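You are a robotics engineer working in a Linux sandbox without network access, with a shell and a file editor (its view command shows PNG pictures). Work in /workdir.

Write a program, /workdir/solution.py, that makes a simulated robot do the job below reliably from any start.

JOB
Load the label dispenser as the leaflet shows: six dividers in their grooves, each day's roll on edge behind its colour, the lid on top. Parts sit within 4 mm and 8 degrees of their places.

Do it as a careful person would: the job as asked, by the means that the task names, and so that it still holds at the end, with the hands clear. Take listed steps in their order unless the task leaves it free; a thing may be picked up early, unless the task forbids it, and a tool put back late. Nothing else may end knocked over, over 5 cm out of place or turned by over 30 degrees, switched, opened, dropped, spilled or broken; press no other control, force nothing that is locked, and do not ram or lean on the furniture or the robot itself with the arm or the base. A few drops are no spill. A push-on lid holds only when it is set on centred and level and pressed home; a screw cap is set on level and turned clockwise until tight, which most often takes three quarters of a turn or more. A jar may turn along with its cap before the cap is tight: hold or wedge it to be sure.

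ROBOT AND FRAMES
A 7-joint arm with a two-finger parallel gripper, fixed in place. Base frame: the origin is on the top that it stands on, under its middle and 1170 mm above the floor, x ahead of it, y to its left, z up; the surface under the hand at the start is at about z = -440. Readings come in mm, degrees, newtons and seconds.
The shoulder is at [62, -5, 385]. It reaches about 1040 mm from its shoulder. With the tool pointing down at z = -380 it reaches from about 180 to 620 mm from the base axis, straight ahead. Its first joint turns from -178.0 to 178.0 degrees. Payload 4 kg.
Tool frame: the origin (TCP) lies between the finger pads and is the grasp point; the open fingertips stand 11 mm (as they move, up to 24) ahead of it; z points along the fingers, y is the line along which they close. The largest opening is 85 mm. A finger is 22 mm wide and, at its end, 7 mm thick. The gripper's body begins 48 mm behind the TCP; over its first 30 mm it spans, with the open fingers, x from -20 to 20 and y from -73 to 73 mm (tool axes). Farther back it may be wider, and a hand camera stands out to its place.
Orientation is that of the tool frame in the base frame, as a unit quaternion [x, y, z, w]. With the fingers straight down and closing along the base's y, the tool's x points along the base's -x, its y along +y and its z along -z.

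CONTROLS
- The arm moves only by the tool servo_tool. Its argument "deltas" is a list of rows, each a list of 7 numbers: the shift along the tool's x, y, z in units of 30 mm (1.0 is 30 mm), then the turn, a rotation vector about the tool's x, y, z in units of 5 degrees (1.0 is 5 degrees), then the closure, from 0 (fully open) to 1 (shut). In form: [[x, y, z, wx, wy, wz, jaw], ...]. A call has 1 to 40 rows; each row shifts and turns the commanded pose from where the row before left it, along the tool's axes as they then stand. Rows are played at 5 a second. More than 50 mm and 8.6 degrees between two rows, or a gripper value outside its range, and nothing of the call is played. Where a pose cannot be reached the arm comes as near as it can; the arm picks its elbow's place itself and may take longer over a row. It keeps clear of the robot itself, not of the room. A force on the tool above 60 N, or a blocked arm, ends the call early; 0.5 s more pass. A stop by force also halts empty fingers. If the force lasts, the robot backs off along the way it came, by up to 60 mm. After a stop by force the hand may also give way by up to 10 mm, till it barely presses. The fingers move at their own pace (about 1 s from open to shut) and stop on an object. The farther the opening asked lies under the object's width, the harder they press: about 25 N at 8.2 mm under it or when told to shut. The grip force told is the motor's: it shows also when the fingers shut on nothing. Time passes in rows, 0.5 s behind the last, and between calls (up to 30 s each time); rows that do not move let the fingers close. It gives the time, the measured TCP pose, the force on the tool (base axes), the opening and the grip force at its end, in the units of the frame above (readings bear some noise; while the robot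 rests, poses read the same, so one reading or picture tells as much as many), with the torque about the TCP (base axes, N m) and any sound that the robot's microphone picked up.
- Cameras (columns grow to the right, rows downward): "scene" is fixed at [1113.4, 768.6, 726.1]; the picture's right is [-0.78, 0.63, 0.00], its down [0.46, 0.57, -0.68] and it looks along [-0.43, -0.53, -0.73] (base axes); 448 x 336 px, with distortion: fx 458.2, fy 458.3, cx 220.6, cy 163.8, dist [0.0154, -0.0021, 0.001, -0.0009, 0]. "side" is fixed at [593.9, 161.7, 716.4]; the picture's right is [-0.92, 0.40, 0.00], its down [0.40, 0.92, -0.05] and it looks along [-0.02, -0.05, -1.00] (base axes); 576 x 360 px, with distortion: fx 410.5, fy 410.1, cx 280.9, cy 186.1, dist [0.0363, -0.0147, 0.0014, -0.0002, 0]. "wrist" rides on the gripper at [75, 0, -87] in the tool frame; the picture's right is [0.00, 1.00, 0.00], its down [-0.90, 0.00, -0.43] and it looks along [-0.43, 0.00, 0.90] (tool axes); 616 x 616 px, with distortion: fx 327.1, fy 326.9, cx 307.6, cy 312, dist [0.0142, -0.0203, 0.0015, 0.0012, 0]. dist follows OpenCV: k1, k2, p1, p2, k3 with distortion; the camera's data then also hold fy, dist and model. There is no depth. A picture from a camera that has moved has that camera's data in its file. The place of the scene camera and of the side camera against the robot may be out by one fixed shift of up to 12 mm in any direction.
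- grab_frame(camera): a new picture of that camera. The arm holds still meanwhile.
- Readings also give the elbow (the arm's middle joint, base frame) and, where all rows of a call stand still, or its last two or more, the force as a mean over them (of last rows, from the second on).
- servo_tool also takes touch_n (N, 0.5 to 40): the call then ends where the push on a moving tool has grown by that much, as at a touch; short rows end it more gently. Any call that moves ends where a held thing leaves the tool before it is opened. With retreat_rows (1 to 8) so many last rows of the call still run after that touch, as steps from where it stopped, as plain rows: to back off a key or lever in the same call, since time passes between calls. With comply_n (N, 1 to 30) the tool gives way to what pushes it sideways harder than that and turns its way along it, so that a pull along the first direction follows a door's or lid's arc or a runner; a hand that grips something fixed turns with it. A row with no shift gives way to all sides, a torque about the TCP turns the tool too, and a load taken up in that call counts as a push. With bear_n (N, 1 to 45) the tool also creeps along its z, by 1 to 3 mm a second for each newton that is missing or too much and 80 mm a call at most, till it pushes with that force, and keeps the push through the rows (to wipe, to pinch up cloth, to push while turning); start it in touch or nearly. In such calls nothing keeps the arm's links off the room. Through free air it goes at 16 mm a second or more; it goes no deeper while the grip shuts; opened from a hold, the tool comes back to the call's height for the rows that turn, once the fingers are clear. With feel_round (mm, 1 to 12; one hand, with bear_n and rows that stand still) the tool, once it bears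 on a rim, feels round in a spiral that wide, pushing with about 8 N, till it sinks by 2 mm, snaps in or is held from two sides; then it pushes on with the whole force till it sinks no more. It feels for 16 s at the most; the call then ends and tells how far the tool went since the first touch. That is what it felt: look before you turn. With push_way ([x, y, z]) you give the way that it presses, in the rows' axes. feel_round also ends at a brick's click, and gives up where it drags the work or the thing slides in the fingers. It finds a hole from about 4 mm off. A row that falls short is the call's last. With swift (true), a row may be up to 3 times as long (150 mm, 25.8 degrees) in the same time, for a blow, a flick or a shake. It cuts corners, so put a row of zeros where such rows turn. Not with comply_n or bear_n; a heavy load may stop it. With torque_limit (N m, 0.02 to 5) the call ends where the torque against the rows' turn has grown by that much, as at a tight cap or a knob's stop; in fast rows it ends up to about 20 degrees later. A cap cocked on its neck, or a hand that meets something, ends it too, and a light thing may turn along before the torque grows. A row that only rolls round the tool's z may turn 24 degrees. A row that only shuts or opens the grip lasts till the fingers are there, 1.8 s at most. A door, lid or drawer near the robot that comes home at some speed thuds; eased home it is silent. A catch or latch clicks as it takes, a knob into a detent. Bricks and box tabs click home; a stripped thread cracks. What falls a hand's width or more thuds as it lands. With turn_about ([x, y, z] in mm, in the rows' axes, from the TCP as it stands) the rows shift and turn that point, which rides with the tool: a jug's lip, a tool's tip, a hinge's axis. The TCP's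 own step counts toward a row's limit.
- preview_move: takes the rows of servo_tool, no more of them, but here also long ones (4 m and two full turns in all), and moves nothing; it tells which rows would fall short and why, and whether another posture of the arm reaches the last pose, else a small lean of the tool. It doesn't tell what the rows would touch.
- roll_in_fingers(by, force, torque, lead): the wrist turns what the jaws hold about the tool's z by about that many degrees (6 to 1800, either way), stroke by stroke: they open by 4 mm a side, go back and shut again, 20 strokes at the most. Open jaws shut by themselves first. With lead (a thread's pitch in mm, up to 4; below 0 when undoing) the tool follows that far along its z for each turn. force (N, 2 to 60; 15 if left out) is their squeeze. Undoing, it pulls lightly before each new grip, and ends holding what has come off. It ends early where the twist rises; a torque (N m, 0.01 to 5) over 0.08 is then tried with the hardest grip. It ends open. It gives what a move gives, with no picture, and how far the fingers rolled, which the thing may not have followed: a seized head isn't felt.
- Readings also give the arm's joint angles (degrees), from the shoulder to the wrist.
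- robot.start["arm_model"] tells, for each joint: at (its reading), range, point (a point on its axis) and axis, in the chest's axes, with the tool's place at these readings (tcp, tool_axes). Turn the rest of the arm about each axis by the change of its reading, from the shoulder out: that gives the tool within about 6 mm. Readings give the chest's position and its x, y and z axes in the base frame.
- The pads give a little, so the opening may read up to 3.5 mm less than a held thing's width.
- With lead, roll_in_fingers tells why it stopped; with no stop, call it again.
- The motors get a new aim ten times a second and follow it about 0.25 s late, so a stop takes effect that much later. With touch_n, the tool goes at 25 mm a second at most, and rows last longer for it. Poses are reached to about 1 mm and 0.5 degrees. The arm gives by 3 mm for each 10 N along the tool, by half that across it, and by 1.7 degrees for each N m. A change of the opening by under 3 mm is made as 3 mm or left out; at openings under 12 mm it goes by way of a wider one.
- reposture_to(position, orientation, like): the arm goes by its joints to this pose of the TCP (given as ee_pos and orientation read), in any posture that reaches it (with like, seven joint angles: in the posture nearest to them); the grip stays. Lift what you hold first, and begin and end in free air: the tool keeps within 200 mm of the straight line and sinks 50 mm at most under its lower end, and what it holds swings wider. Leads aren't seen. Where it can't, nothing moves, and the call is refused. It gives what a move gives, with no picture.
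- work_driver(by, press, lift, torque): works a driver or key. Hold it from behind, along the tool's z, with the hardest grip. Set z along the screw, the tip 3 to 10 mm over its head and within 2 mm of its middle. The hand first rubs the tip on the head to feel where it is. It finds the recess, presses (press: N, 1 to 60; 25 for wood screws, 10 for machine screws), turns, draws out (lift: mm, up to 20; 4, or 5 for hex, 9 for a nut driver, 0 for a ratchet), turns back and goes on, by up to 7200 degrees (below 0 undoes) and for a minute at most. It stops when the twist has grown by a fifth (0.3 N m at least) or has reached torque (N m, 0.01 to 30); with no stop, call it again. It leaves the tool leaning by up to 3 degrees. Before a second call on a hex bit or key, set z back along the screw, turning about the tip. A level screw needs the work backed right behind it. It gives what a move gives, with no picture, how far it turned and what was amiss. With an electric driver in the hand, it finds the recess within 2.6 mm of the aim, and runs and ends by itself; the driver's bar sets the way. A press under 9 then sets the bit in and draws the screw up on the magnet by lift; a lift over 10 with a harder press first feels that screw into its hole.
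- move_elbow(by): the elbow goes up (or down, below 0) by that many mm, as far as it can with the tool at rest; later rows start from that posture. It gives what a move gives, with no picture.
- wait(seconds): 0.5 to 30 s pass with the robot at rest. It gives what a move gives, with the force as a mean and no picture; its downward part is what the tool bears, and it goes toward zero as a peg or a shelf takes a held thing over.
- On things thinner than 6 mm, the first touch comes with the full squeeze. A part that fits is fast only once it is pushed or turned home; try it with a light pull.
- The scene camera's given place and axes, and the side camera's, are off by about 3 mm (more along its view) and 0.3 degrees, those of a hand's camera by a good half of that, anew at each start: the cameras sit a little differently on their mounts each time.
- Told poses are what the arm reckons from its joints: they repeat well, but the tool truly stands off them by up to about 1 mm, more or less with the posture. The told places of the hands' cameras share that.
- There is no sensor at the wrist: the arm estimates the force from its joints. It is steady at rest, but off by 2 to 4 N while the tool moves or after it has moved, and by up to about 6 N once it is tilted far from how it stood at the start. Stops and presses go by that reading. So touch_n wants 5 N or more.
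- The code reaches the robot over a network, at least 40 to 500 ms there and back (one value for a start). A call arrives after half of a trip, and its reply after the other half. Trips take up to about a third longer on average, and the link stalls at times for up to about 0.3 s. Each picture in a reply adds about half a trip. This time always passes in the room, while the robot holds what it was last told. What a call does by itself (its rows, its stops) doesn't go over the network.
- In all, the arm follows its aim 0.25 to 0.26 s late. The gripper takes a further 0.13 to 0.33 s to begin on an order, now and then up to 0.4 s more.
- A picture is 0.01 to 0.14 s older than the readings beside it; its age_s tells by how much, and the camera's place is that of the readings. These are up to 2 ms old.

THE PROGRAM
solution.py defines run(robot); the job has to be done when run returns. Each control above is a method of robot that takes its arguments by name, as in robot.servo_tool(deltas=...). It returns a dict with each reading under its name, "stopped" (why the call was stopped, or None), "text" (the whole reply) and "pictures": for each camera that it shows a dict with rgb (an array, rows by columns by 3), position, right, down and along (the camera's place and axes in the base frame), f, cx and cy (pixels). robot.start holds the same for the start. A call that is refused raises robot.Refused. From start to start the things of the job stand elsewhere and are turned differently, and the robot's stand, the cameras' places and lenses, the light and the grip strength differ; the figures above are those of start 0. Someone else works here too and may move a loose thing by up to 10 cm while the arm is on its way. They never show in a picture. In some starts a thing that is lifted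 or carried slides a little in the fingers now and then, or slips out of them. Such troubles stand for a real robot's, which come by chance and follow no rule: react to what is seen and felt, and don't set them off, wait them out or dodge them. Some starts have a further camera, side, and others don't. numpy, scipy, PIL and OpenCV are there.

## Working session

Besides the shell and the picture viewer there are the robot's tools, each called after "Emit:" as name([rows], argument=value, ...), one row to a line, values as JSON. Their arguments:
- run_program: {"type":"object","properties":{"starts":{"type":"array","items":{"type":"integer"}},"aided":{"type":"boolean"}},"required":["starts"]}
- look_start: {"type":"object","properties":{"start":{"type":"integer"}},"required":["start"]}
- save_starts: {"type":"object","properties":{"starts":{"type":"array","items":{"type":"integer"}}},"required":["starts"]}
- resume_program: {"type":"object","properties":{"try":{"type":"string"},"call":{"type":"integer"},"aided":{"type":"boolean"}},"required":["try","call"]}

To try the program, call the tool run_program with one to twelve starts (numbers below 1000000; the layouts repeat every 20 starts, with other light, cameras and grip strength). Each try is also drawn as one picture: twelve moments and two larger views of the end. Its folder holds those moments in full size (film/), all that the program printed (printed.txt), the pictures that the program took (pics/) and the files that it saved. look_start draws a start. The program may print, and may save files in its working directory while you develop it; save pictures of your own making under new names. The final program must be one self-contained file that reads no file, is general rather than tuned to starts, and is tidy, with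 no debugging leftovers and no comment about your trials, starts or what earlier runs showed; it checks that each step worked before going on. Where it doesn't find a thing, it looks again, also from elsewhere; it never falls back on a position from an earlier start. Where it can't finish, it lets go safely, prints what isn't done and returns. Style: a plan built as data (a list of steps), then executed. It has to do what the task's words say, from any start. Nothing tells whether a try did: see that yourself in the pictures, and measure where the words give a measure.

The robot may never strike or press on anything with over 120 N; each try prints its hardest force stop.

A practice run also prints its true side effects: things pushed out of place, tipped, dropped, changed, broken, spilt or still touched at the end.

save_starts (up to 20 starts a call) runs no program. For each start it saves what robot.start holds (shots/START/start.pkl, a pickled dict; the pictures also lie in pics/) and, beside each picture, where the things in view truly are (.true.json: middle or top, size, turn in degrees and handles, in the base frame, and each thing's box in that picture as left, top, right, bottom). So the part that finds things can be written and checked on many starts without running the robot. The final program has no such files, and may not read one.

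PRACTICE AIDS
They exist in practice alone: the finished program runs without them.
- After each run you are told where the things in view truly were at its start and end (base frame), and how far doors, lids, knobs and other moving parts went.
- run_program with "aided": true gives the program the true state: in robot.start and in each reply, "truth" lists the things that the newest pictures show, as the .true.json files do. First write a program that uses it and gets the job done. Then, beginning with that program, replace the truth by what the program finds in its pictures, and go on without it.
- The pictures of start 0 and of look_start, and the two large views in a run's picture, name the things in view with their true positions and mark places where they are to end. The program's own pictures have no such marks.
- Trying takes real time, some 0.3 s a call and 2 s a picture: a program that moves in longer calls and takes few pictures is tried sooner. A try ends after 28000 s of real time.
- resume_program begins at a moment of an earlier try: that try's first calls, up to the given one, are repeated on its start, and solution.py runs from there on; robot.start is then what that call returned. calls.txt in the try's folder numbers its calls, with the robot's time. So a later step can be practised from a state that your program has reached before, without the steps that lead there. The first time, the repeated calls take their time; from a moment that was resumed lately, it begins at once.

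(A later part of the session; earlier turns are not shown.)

View /workdir/v/a.png

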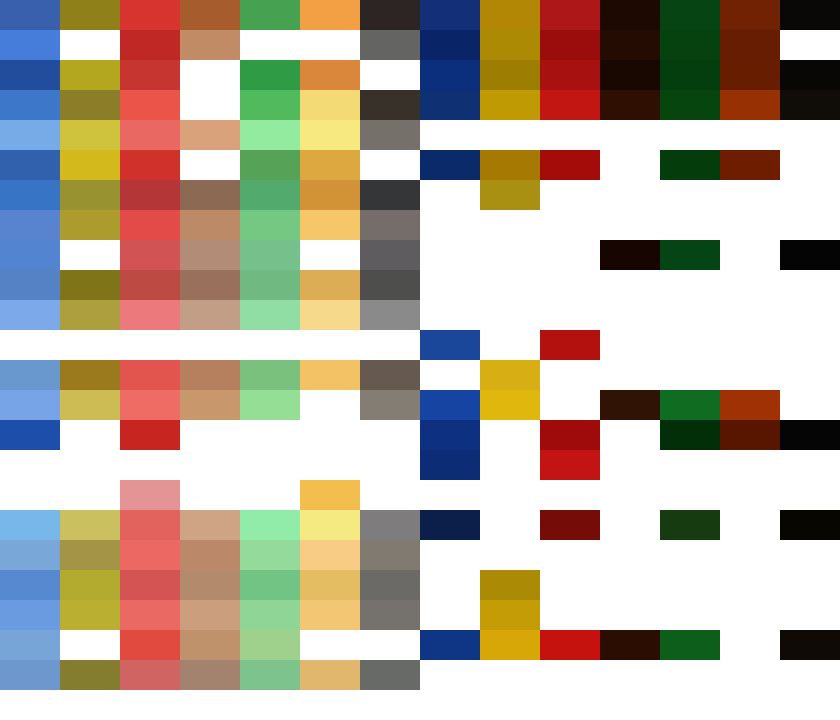

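```bash
cd /workdir && ls -la . src runs && cat build.sh && cat src/a_base.py src/b_shapes.py
```

```text
.:
total 124
drwxr-xr-x  8 agent agent  4096 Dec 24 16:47 .
drwxr-xr-x 22 root  root   4096 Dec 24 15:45 ..
-rwxr-xr-x  1 agent agent   510 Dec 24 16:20 build.sh
-rw-r--r--  1 agent agent  1736 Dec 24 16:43 dv.py
-rw-r--r--  1 agent agent  1126 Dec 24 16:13 fing.py
-rw-r--r--  1 agent agent  4887 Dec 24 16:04 geo.py
-rw-r--r--  1 agent agent  2009 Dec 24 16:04 geo2.py
-rw-r--r--  1 agent agent  1025 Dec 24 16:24 mask.py
-rw-r--r--  1 agent agent   995 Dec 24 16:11 mot.py
drwxr-xr-x  2 agent agent  4096 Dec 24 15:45 pics
-rw-r--r--  1 agent agent  1282 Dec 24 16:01 reach.py
drwxr-xr-x 10 agent agent  4096 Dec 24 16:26 runs
drwxr-xr-x 22 agent agent  4096 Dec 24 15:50 shots
-rw-r--r--  1 agent agent 32206 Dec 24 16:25 solution.py
drwxr-xr-x  2 agent agent  4096 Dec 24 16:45 src
drwxr-xr-x  3 agent agent  4096 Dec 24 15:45 start0
-rw-r--r--  1 agent agent  1257 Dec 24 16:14 t1.py
-rw-r--r--  1 agent agent   594 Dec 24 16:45 t2.py
-rw-r--r--  1 agent agent   935 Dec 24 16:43 t3.py
-rw-r--r--  1 agent agent  1863 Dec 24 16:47 t4.py
-rw-r--r--  1 agent agent  1068 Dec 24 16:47 t5.py
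-rw-r--r--  1 agent agent  2541 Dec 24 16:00 tools.py
drwxr-xr-x  2 agent agent  4096 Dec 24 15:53 v

runs:
total 40
drwxr-xr-x 10 agent agent 4096 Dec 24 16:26 .
drwxr-xr-x  8 agent agent 4096 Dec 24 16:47 ..
drwxr-xr-x  4 agent agent 4096 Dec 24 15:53 002_start7
drwxr-xr-x  4 agent agent 4096 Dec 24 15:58 003_start7
drwxr-xr-x  4 agent agent 4096 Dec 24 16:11 004_start4
drwxr-xr-x  4 agent agent 4096 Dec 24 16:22 005_start0
drwxr-xr-x  4 agent agent 4096 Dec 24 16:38 006_start0
drwxr-xr-x  4 agent agent 4096 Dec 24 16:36 006_start12
drwxr-xr-x  4 agent agent 4096 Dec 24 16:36 006_start5
drwxr-xr-x  4 agent agent 4096 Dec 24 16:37 006_start7

src:
total 68
drwxr-xr-x 2 agent agent 4096 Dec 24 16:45 .
drwxr-xr-x 8 agent agent 4096 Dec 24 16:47 ..
-rw-r--r-- 1 agent agent 2571 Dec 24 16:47 a_base.py
-rw-r--r-- 1 agent agent 6539 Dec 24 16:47 b_shapes.py
-rw-r--r-- 1 agent agent 9244 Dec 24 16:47 c_view.py
-rw-r--r-- 1 agent agent 2233 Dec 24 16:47 c_z_held.py
-rw-r--r-- 1 agent agent 4994 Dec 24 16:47 c_zz_find.py
-rw-r--r-- 1 agent agent 5766 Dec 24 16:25 d_arm.py
-rw-r--r-- 1 agent agent 5152 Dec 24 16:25 f_job.py
-rw-r--r-- 1 agent agent 4322 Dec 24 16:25 z_dev.py
#!/bin/bash
# build.sh dev | final
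cd /workdir
if [ "$1" = final ]; then python - <<'P'
import glob,re
t="\n\n".join(open(f).read().strip("\n")+"\n" for f in sorted(glob.glob('src/[a-y]_*.py')))
t="".join(l for l in t.splitlines(True) if not re.match(r'\s*note\(',l))
open('solution.py','w').write(t)
P
else python - <<'P'
import glob
open('solution.py','w').write("\n\n".join(open(f).read().strip("\n")+"\n" for f in sorted(glob.glob('src/[a-z]_*.py'))))
P
fi
python -c "import solution" && wc -l solution.py
"""Loads the day label dispenser: six dividers, seven rolls, the lid.

Lengths are in mm and angles in degrees. A pose is a 4 x 4 matrix. Every part is found by
matching a model of its edges to the pictures, and is looked at again before it is taken,
while it is held, and after it has been let go.
"""
import itertools
from dataclasses import dataclass

import cv2
import numpy as np
from scipy.ndimage import maximum_filter
from scipy.spatial.transform import Rotation

X, Y, Z = np.eye(3)

# The dispenser. Its x runs from Monday to Sunday, its y from the colour strip to the back.
PITCH, FLOOR, RIM, END_TOP = 32.0, 5.0, 22.6, 70.0
DIVIDER_WIDTH, DIVIDER_HEIGHT = 75.0, 60.0
ROLL_RADIUS, ROLL_WIDTH, CORE_RADIUS = 27.5, 25.0, 19.0
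LID_SKIRT, LID_TOP, HANDLE_TOP = 10.0, 13.5, 36.0
PLATE, RACK_PITCH, RACK_SIZE = 6.0, 33.0, np.array([97.0, 45.0])
DAY_COLOURS = {
    "Monday": (30, 85, 200), "Tuesday": (235, 205, 25), "Wednesday": (205, 30, 40),
    "Thursday": (135, 80, 45), "Friday": (35, 150, 65), "Saturday": (240, 135, 30),
    "Sunday": (35, 33, 35),
}
DAYS = list(DAY_COLOURS)


class Trouble(Exception):
    """A step went wrong in a way that another attempt may put right."""


# ---------------------------------------------------------------------------- poses

def unit(vector):
    return vector / np.linalg.norm(vector, axis=-1, keepdims=True)


def wrap(angle, period=360.0):
    return (angle + period / 2) % period - period / 2


def bearing(vector):
    return float(np.degrees(np.arctan2(vector[1], vector[0])))


def level(yaw):
    return np.array([np.cos(np.radians(yaw)), np.sin(np.radians(yaw)), 0.0])


def pose_of(position=(0, 0, 0), turn=(0, 0, 0)):
    """A pose from a position and a rotation vector or matrix."""
    pose = np.eye(4)
    turn = np.asarray(turn, float)
    pose[:3, :3] = turn if turn.ndim == 2 else Rotation.from_rotvec(turn, degrees=True).as_matrix()
    pose[:3, 3] = position
    return pose


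def turn_of(pose):
    return Rotation.from_matrix(pose[:3, :3]).as_rotvec(degrees=True)


def inverse(pose):
    return pose_of(-pose[:3, :3].T @ pose[:3, 3], pose[:3, :3].T)


def apply(pose, points):
    return np.asarray(points, float) @ pose[:3, :3].T + pose[:3, 3]


def shifted(pose, by):
    return pose_of(by) @ pose


def turned(pose, turn, pivot):
    return pose_of(pivot, turn) @ pose_of(-np.asarray(pivot)) @ pose


def apart(one, other):
    """The distance and the angle between two poses."""
    between = inverse(one) @ other
    return np.linalg.norm(between[:3, 3]), np.linalg.norm(turn_of(between))


# ---------------------------------------------------------------------------- models

@dataclass
class Shape:
    """Points on a thing's edges, and convex solids that hide what lies behind them.

    A point with a surface normal lies on a rounded side: it is an edge only on the outline.
    """
    points: np.ndarray
    tangents: np.ndarray
    weights: np.ndarray
    normals: np.ndarray
    solids: list


def make_shape(edges, solids, spacing=3.0):
    """edges holds (start, end, weight) or (start, end, weight, surface normal)."""
    samples = []
    for start, end, weight, *normal in edges:
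        start, run = np.asarray(start, float), np.subtract(end, start)
        count = max(1, round(np.linalg.norm(run) / spacing))
        samples += [(start + run * (k + 0.5) / count, unit(run), weight, normal[0] if normal else 0 * X)
                    for k in range(count)]
    return Shape(*(np.array(column, float) for column in zip(*samples)), solids)


def block(corner, opposite, margin=0.3):
    return np.eye(3), np.minimum(corner, opposite) + margin, np.maximum(corner, opposite) - margin


def chain(points, weight=1.0):
    return [(a, b, weight) for a, b in zip(points, points[1:])]


def rectangle(x, y, half_x, half_y, z, weight=1.0):
    corners = [(-1, -1), (1, -1), (1, 1), (-1, 1), (-1, -1)]
    return chain([(x + i * half_x, y + j * half_y, z) for i, j in corners], weight)


def upright(angle):
    return np.roll(level(angle), 1)


def circle(x, radius, weight=1.0):
    return chain([x * X + radius * upright(a) for a in np.linspace(0, 360, 49)], weight)


def dispenser_shape():
    edges, solids = [], [block((-111, -41.5, 0), (111, 41.5, FLOOR))]
    for side in (-1, 1):
        edges += [((side * x, -40, END_TOP), (side * x, 40, END_TOP), 2) for x in (111, 113.6)]
        edges += [((-111, side * y, RIM), (111, side * y, RIM), 1) for y in (38.4, 41.5)]
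        edges += [((side * 112.3, y, RIM), (side * 112.3, y, END_TOP), 0.5) for y in (-42, 42)]
        edges += [((side * 111, -30, FLOOR), (side * 111, 30, FLOOR), 0.5)]
        solids += [block((side * 111, -41.8, 0), (side * 113.6, 41.8, END_TOP)),
                   block((-111, side * 38.4, 0), (111, side * 41.5, RIM))]
        for x in PITCH * np.arange(-3, 4):
            edges += [((x - 10, side * y, 8.2), (x + 10, side * y, 8.2), 0.5) for y in (15.1, 17.9)]
            edges += [((x + dx, side * 15.1, 8.2), (x + dx, side * 17.9, 8.2), 3) for dx in (-10.8, 10.8)]
        for x, dx in itertools.product(PITCH * np.arange(-2.5, 3), (-3.2, 3.2)):
            edges += [((x + dx, side * 32.8, RIM), (x + dx, side * 38.2, RIM), 1)]
    return make_shape(edges, solids)


def divider_corner(side, up):
    """The centre and the radius of one of a divider's corners."""
    radius = 8.0 if up > 0 else 0.5
    return np.array([0, side * (DIVIDER_WIDTH / 2 - radius), up * (DIVIDER_HEIGHT / 2 - radius)]), radius


def divider_shape():
    """Its x is its normal and its origin its middle."""
    outline, edges = [], []
    for quarter, corner in enumerate([(1, 1), (-1, 1), (-1, -1), (1, -1)]):
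        centre, radius = divider_corner(*corner)
        outline += [centre + radius * upright(90 * quarter + a) for a in ((0, 30, 60, 90) if radius > 1 else (45,))]
        for normal in (upright(90 * quarter + a) for a in range(5, 90, 10)):
            edges.append((centre + radius * normal - X, centre + radius * normal + X, 8, normal))
    edges += [edge for x in (-1.5, 1.5) for edge in chain([p + x * X for p in outline + outline[:1]])]
    normals = np.array([X, Y, Z, unit(Z + Y), unit(Z - Y)])
    extents = np.array([p + x * X for p in outline for x in (-1.5, 1.5)]) @ normals.T
    return make_shape(edges, [(normals, extents.min(0) + 0.25, extents.max(0) - 0.25)], 2.5)


def roll_shape():
    """Its x is its axis and its origin its middle."""
    edges = [(ROLL_RADIUS * n - 11 * X, ROLL_RADIUS * n + 11 * X, 1, n) for n in map(upright, range(0, 360, 10))]
    for side in (-1, 1):
        edges += circle(side * 12.5, ROLL_RADIUS, 0.6) + circle(side * 11.0, ROLL_RADIUS + 0.2)
        edges += circle(side * 12.9, CORE_RADIUS, 1.5)
    normals = np.array([X] + [upright(a) for a in range(0, 180, 15)])
    half = np.array([ROLL_WIDTH / 2 - 0.2] + [ROLL_RADIUS - 0.4] * 12)
    return make_shape(edges, [(normals, -half, half)], 4.0)


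def lid_shape():
    """Its x is its length and its origin the middle of its lower rim."""
    edges = rectangle(0, 0, 118.3, 45.7, LID_TOP) + rectangle(0, 0, 118.5, 46, 0, 0.4)
    edges += rectangle(0, 0, 29.5, 6.2, HANDLE_TOP - 0.8) + rectangle(0, 0, 29.5, 7, LID_TOP + 1.2)
    return make_shape(edges, [block((-118.3, -45.7, 0), (118.3, 45.7, LID_TOP)),
                              block((-29.5, -6.2, 0), (29.5, 6.2, HANDLE_TOP - 0.8))], 4.0)


def rack_shape(filled):
    """The rack, with a divider in each of the given slots. Its origin lies under its middle."""
    edges = rectangle(0, 0, RACK_SIZE[0], RACK_SIZE[1], PLATE)
    solids = [block((*-RACK_SIZE, 0), (*RACK_SIZE, PLATE))]
    for x in RACK_PITCH * np.arange(-2.5, 3):
        edges += rectangle(x, 0, 3.5, 24, 14, 0.5)
    parts = [(make_shape(edges, solids), 0 * X)] + [(DIVIDER, rack_slot(k)[:3, 3]) for k in filled]
    return Shape(np.vstack([s.points + at for s, at in parts]), np.vstack([s.tangents for s, _ in parts]),
                 np.hstack([s.weights for s, _ in parts]), np.vstack([s.normals for s, _ in parts]),
                 [(n, low + n @ at, high + n @ at) for s, at in parts for n, low, high in s.solids])


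def rack_slot(k):
    return pose_of((RACK_PITCH * (k - 2.5), 0, PLATE + DIVIDER_HEIGHT / 2))


def fingertip(opening):
    """How far the fingertips stand ahead of the TCP."""
    return 24.2 - 57 * (1 - np.sqrt(1 - (opening / 114 - 0.087) ** 2))


def hand_solids(opening):
    tip, gap = fingertip(opening), opening / 2
    solids = [block((-17, -42, -170), (17, 42, -49))]
    for side in (-1, 1):
        solids += [block((-12.3, side * (gap - 0.8), tip + 1.2), (12.3, side * (gap + 8.5), tip - 39)),
                   block((-10, side * gap, tip - 9), (10, side * (gap + 15), tip - 39)),
                   block((-21, side * (0.6 * gap + 2), tip - 50), (21, side * (gap + 22), -100)),
                   block((-20, side * (gap + 2), tip - 33), (20, side * (gap + 17), -100)),
                   block((-15, side * (gap + 2), tip - 41), (15, side * 85, -100))]
    return solids


DISPENSER, DIVIDER, ROLL, LID = dispenser_shape(), divider_shape(), roll_shape(), lid_shape()
```

```bash
cd /workdir && cat src/c_view.py src/c_z_held.py src/c_zz_find.py
```

```text
# ---------------------------------------------------------------------------- pictures

WRIST_MOUNT = pose_of((75, 0, -86.8), np.array([[0, -0.90259, -0.43051], [1, 0, 0], [0, -0.43051, 0.90259]]))


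def hidden(points, eye, bodies):
    """Which points lie behind one of the (pose, solids) bodies."""
    behind = np.zeros(len(points), bool)
    for pose, solids in bodies:
        back = inverse(pose)
        local, local_eye = apply(back, points), apply(back, eye)
        for normals, low, high in solids:
            start = local @ normals.T
            run = normals @ local_eye - start + 1e-9
            a, b = (low - start) / run, (high - start) / run
            enter, leave = np.minimum(a, b).max(1), np.maximum(a, b).min(1)
            behind |= (enter < leave) & (leave > 0) & (enter < 1)
    return behind


class View:
    """A picture with its camera. A wrist view also knows where the hand is in it."""

    def __init__(self, picture, mount=None, opening=85.0):
        axes = np.array([picture["right"], picture["down"], picture["along"]], float).T
        self.pose = pose_of(picture["position"], Rotation.from_matrix(axes).as_matrix())
        self.rgb = np.asarray(picture["rgb"], np.float32)[..., :3].copy()
        self.focal = np.array([picture["f"], picture.get("fy", picture["f"])], float)
        self.centre = np.array([picture["cx"], picture["cy"]], float)
        self.lens = np.array(picture.get("dist", np.zeros(5)), float)
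        self.tool, self.hand = None, []
        if mount is not None:
            self.tool = self.pose @ inverse(WRIST_MOUNT)
            self.pose = self.tool @ mount
            self.hand = [(self.tool, hand_solids(opening))]
        self.eye = self.pose[:3, 3]

    def project(self, points):
        """The pixels of points, and whether each lies in the picture."""
        local = (points - self.eye) @ self.pose[:3, :3]
        depth = np.maximum(local[..., 2], 1.0)
        x, y = np.clip(local[..., 0] / depth, -1.4, 1.4), np.clip(local[..., 1] / depth, -1.4, 1.4)
        k1, k2, p1, p2, k3 = self.lens
        r2 = x * x + y * y
        gain = 1 + r2 * (k1 + r2 * (k2 + r2 * k3))
        pixels = np.stack([x * gain + 2 * p1 * x * y + p2 * (r2 + 2 * x * x),
                           y * gain + 2 * p2 * x * y + p1 * (r2 + 2 * y * y)], -1) * self.focal + self.centre
        inside = (pixels > 3) & (pixels < np.array(self.rgb.shape[1::-1]) - 4)
        return pixels, inside.all(-1) & (local[..., 2] > 20)

    def sample(self, pixels, image=None):
        grid = pixels.reshape(len(pixels), -1, 2).astype(np.float32)
        image = self.rgb if image is None else image
        values = cv2.remap(image, grid, None, cv2.INTER_LINEAR, borderMode=cv2.BORDER_REPLICATE)
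        return values.reshape(pixels.shape[:-1] + image.shape[2:])

    def sees(self, points, bodies=()):
        """Which points lie in the picture, behind neither the hand nor one of the bodies."""
        return self.project(points)[1] & ~hidden(points, self.eye, [*bodies, *self.hand])


# ---------------------------------------------------------------------------- fitting a model

STEP = 0.5


def contrast(one, other):
    return np.linalg.norm(one - other, axis=-1) / (40 + (one + other).mean(-1) / 2)


def edge_worth(strength):
    return strength ** 2 / (strength ** 2 + 0.12 ** 2)


@dataclass
class Fit:
    pose: np.ndarray
    support: float = 0.0
    count: int = 0


class EdgeScan:
    """How strong the picture's edges are along the normal through each visible model point."""

    def __init__(self, shape, pose, views, others, reach):
        points, tangents = apply(pose, shape.points), shape.tangents @ pose[:3, :3].T
        self.offsets = np.arange(-reach, reach + STEP / 2, STEP)
        across = np.arange(-reach - STEP, reach + 1.5 * STEP, STEP)
        nudges = [apply(pose @ pose_of(0.1 * d[:3], 0.1 * d[3:]), shape.points) for d in np.eye(6)]
        strengths, slopes, weights = [np.zeros((0, len(self.offsets)))], [np.zeros((0, 6))], [np.zeros(0)]
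        for view in views:
            pixels = view.project(points)[0]
            along = view.project(points + tangents)[0] - pixels
            length = np.linalg.norm(along, axis=1) + 1e-9
            keep = view.sees(points, [(pose, shape.solids), *others])
            keep &= length * np.linalg.norm(points - view.eye, axis=1) > 0.12 * view.focal[0]
            keep &= np.abs((shape.normals * unit(apply(inverse(pose), view.eye) - shape.points)).sum(1)) < 0.088
            if not keep.any():
                continue
            pixels, along = pixels[keep], along[keep] / length[keep, None]
            normal = along[:, ::-1] * (1, -1)
            grid = pixels[:, None] + across[:, None] * normal[:, None]
            profile = sum(view.sample(grid + t * along[:, None]) for t in (-1.5, -0.5, 0.5, 1.5)) / 4
            strengths.append(contrast(profile[:, 2:], profile[:, :-2]))
            slopes.append(np.stack([((view.project(n[keep])[0] - pixels) * normal).sum(1) / 0.1 for n in nudges], 1))
            weights.append(shape.weights[keep])
        self.strength, self.slope, self.weight = map(np.concatenate, (strengths, slopes, weights))
        self.count = len(self.weight)

    def peaks(self):
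        """The places of the strength's local maxima, and how much each counts (0 to 1)."""
        left, middle, right = self.strength[:, :-2], self.strength[:, 1:-1], self.strength[:, 2:]
        is_peak = (middle >= left) & (middle > right)
        place = self.offsets[1:-1] + STEP * is_peak * (right - left) / (2 * (2 * middle - left - right) + 1e-9)
        return place, is_peak * edge_worth(middle)

    def search(self, spread):
        """The change of pose, within about twice the spread, that puts most points on edges."""
        random = np.random.default_rng(0)
        stride = max(1, self.count // 350)
        slope, weight = self.slope[::stride], self.weight[::stride]
        place, worth = (a[::stride] for a in self.peaks())
        rows = np.arange(len(slope))
        best = np.zeros((1, 6))
        for scale, width, keep in ((1.0, 2.5, 24), (0.35, 1.5, 10), (0.12, 0.9, 1)):
            near = np.exp(-0.5 * ((self.offsets[:, None] - self.offsets[1:-1]) / width) ** 2)
            score = np.pad((worth[:, None] * near).max(2), ((0, 0), (1, 1)))
            trials = np.vstack([best, best[random.integers(len(best), size=2500)]
                                + scale * spread * random.standard_normal((2500, 6))])
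            columns = np.rint((trials @ slope.T - self.offsets[0]) / STEP).astype(int) + 1
            total = score[rows, np.clip(columns, 0, score.shape[1] - 1)] @ weight / weight.sum()
            total -= 0.004 * ((trials / (spread + 1e-9)) ** 2).sum(1)
            best = trials[np.argsort(-total)[:keep]]
        return best[0]


def fit(shape, guess, views, spread, others=()):
    """Fits a shape to views. spread: how far off each of the guess's own six axes may be."""
    spread = np.asarray(spread, float)
    scan = EdgeScan(shape, guess, views, others, 2)
    if scan.count < 12:
        return Fit(guess)
    reach = np.clip(np.ceil(2.5 * np.percentile(np.linalg.norm(scan.slope * spread, axis=1), 80)), 4, 40)
    change = EdgeScan(shape, guess, views, others, reach).search(spread)
    stiffness = 1 / (spread + 1e-4) ** 2
    for width in (2.0, 1.3, 0.9, 0.7):
        scan = EdgeScan(shape, guess @ pose_of(change[:3], change[3:]), views, others, 5)
        if scan.count < 12:
            return Fit(guess)
        place, worth = scan.peaks()
        step = np.zeros(6)
        for _ in range(5):
            miss = place - (scan.slope @ step)[:, None]
            vote = worth * np.exp(-0.5 * (miss / width) ** 2)
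            share = vote / (vote.sum(1, keepdims=True) + 0.15) * scan.weight[:, None] * 0.3
            normal = scan.slope.T @ (scan.slope * share.sum(1, keepdims=True)) + np.diag(stiffness)
            step += np.linalg.solve(normal, scan.slope.T @ (share * miss).sum(1) - stiffness * (change + step))
        change = change + step
    on_edge = (worth * (np.abs(miss) < 1.1)).max(1)
    return Fit(guess @ pose_of(change[:3], change[3:]), on_edge @ scan.weight / scan.weight.sum(), scan.count)


def calibrate_wrist(pictures):
    """Where the wrist camera truly sits on the tool, from the outline of the open hand."""
    outline = [((11, 43, 8.05), (11, 48.4, 8.05), 2), ((-11, 42.7, 6), (-11, 42.7, -24), 1),
               ((6, 42.5, 11), (-5.4, 42.5, 11), 1), ((11, 48.7, 7), (11, 48.7, 1), 1),
               ((15, 32, -45.15), (15, 17.5, -62.4), 0.3), ((15, 7.4, -50.75), (15, 13.8, -50.75), 1),
               ((15, 0.4, -52.5), (15, 6.7, -50.85), 1), ((15, 14.15, -51), (15, 14.15, -52.8), 1)]
    to_camera = inverse(WRIST_MOUNT)
    shape = make_shape([(apply(to_camera, np.multiply(a, (1, side, 1))), apply(to_camera, np.multiply(b, (1, side, 1))), w)
                        for a, b, w in outline for side in (-1, 1)], [], 1.0)
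    views = [View({**picture, "position": np.zeros(3), "right": X, "down": Y, "along": Z}) for picture in pictures]
    found = fit(shape, np.eye(4), views, (1.3, 1.3, 1.3, 0.12, 0.12, 0.12))
    return WRIST_MOUNT @ inverse(found.pose) if found.support > 0.4 else WRIST_MOUNT


def divider_in_hand(view, held):
    """The pose in the tool of a held divider, from the two ends of its edge, which is all that shows."""
    eye = apply(inverse(view.tool), view.eye) * (1, 0, 1)
    angles = np.arange(-14, 64, 0.1)
    arc = eye + 135 * np.stack([-np.sin(np.radians(angles)), 0 * angles, np.cos(np.radians(angles))], 1)
    left, middle, right = (
        view.sample(view.project(apply(view.tool, arc[:, None] + np.outer(ys, Y)))[0]).mean(1)
        for ys in ((-3.0, -2.5), (-0.6, 0, 0.6), (2.5, 3.0)))

    def along(line):
        return contrast(np.roll(line, 3, 0), np.roll(line, -3, 0))

    def mean_before(values):
        return np.mean([np.roll(values, k) for k in range(3, 18)], 0)

    across = edge_worth(np.maximum(along(middle) - np.minimum(along(left), along(right)), 0))
    across *= along(middle) / (maximum_filter(along(middle), 9) + 1e-6)
    sides = edge_worth(np.minimum(contrast(middle, left), contrast(middle, right)))
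    ending = mean_before(sides) - np.roll(mean_before(sides), -20)
    near = across * (0.7 - 0.3 * ending)
    far = across * (0.8 + 0.2 * ending) * np.clip(mean_before(middle.mean(1)) / 90 - 0.3, 0, 1)

    aside, drop, turn = (a.ravel() for a in np.meshgrid(
        np.arange(-3, 3.1, 0.5), np.arange(-3, 26, 0.25), np.arange(-7, 7.1, 0.25)))
    score = -0.5 * (aside / 0.9) ** 2 - 0.5 * (turn / (0.5 + 0.2 * np.clip(drop, 0, 8))) ** 2
    score -= np.minimum(0.5 * (drop / 1.2) ** 2, np.where(drop > 0, 1.2 + 0.03 * drop, 9))
    to_camera, pivot = np.sign(held[0, 1]), apply(inverse(held), 10 * Z)
    for sign, evidence in ((1, near), (-1, far)):
        corner, radius = divider_corner(sign * to_camera, -sign)
        moved = Rotation.from_rotvec(np.outer(turn, X), degrees=True).apply(corner - pivot) + pivot
        ray = apply(held, moved + np.outer(aside, Y) - np.outer(drop, Z)) - eye
        tangent = np.arctan2(-ray[:, 0], ray[:, 2]) - sign * np.arcsin(radius / np.linalg.norm(ray, axis=1))
        score += 5 * np.interp(np.degrees(tangent), angles, evidence)
    best = np.argmax(score)
    note("ends", near, far, angles)
    return held @ turned(pose_of(aside[best] * Y - drop[best] * Z), turn[best] * X, pivot + aside[best] * Y - drop[best] * Z)
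# ---------------------------------------------------------------------------- finding things

def ground_grid(centre, half, cell):
    steps = np.arange(-half, half + cell / 2, cell)
    x, y = np.meshgrid(centre[0] + steps, centre[1] + steps)
    return np.stack([x, y, np.full_like(x, centre[2])], -1)


def rectify(view, grid):
    """The picture laid on a grid of points, and which of these it shows."""
    image = view.sample(view.project(grid)[0], cv2.GaussianBlur(view.rgb, (0, 0), 0.8))
    return image, view.sees(grid.reshape(-1, 3)).reshape(grid.shape[:2])


def sight_point(view, height):
    """Where a camera's axis meets a level plane."""
    axis = view.pose[:3, 2]
    return view.eye + axis * (height - view.eye[2]) / axis[2]


def table_height(scene, views, heights):
    """The height at which the colours of the scene picture agree best with those of other views."""
    def pattern(view, grid):
        image, seen = rectify(view, grid)
        tint = image / (image.sum(2, keepdims=True) + 60)
        tint = np.dstack([tint[..., 0] - tint[..., 2], tint[..., 0] - tint[..., 1]]) * seen[..., None]
        around = cv2.GaussianBlur(tint, (0, 0), 6) / (cv2.GaussianBlur(seen * 1.0, (0, 0), 6) + 1e-6)[..., None]
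        return np.tanh((tint - around) / 0.06) * seen[..., None]

    def agreement(height):
        grid = ground_grid(sight_point(scene, height), 420, 10)
        reference = pattern(scene, grid)
        others = [pattern(view, grid) for view in views]
        return sum((reference * other).sum() / np.sqrt((other ** 2).sum() * (reference ** 2).sum() + 1e3) for other in others)

    scores = [agreement(height) for height in heights]
    note("sweep", scores)
    return float(heights[np.argmax(scores)])


class EdgeMaps:
    """A view's edges laid on level planes over the table, sorted by their direction."""
    CELL, LAYER, DIRECTIONS = 3.0, 7.0, 12

    def __init__(self, view, centre, half):
        self.view, self.centre, self.half, self.layers = view, np.array(centre, float), half, {}
        self.colour = cv2.GaussianBlur(view.rgb, (0, 0), 0.7)

    def layer(self, index):
        if index not in self.layers:
            grid = ground_grid(self.centre + index * self.LAYER * Z, self.half, self.CELL)
            coarse = grid[::3, ::3]
            seen = self.view.sees(coarse.reshape(-1, 3)).reshape(coarse.shape[:2]).astype(np.uint8)
            seen = cv2.resize(cv2.erode(seen, None), grid.shape[:2], interpolation=cv2.INTER_NEAREST)
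            image = self.view.sample(self.view.project(grid)[0], self.colour)
            dx, dy = (cv2.Scharr(image, -1, *d) / 16 / (40 + image.mean(2, keepdims=True)) for d in ((1, 0), (0, 1)))
            xx, yy, xy = (dx * dx).sum(2), (dy * dy).sum(2), (dx * dy).sum(2)
            normal, worth = np.arctan2(2 * xy, xx - yy), edge_worth(0.6 * np.sqrt(xx + yy))
            maps = np.array([cv2.dilate(worth * np.exp(4 * (-np.cos(normal - a) - 1)), np.ones((2, 2)))
                             for a in np.linspace(0, 2 * np.pi, self.DIRECTIONS, endpoint=False, dtype=np.float32)])
            maps = np.array([cv2.GaussianBlur(m, (0, 0), 0.8) for m in maps - 0.8 * maps.mean(0)])
            self.layers[index] = np.pad(maps * seen, ((0, 0), (50, 50), (50, 50)))
        return self.layers[index]

    def match(self, shape, rest, period):
        """For each cell, how well the shape in its resting pose matches there, and at what yaw."""
        points, tangents = apply(rest, shape.points), shape.tangents @ rest[:3, :3].T
        on_top = ~hidden(points, 500 * Z, [(rest, shape.solids)]) & (np.abs(tangents[:, 2]) < 0.5)
        on_top &= np.abs(shape.normals @ rest[2, :3]) < 0.1
        chosen = np.flatnonzero(on_top)[::max(1, on_top.sum() // 110)]
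        size = len(self.layer(0)[0]) - 100
        best, best_yaw = np.full((size, size), -1.0), np.zeros((size, size))
        for yaw in np.arange(0, period, 4 if np.abs(points).max() > 80 else 7.5):
            total = np.zeros((size, size), np.float32)
            for point, tangent in zip(apply(pose_of(turn=yaw * Z), points[chosen]), tangents[chosen]):
                column, row = np.rint(point[:2] / self.CELL).astype(int) + 50
                direction = round((bearing(tangent) + yaw) * self.DIRECTIONS / 180) % self.DIRECTIONS
                total += self.layer(round(point[2] / self.LAYER))[direction, row:row + size, column:column + size]
            best_yaw[total > best * len(chosen)] = yaw
            best = np.maximum(best, total / len(chosen))
        return best, best_yaw

    def candidates(self, shape, rest, period, count, bonus=0.0):
        score, yaw = self.match(shape, rest, period)
        score, grid = score + bonus, ground_grid(self.centre, self.half, self.CELL)
        cells = np.argwhere(score == maximum_filter(score, 9))
        cells = sorted(map(tuple, cells), key=lambda cell: -score[cell])[:count]
        return [Fit(pose_of(grid[cell], yaw[cell] * Z) @ rest, score[cell]) for cell in cells]
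```

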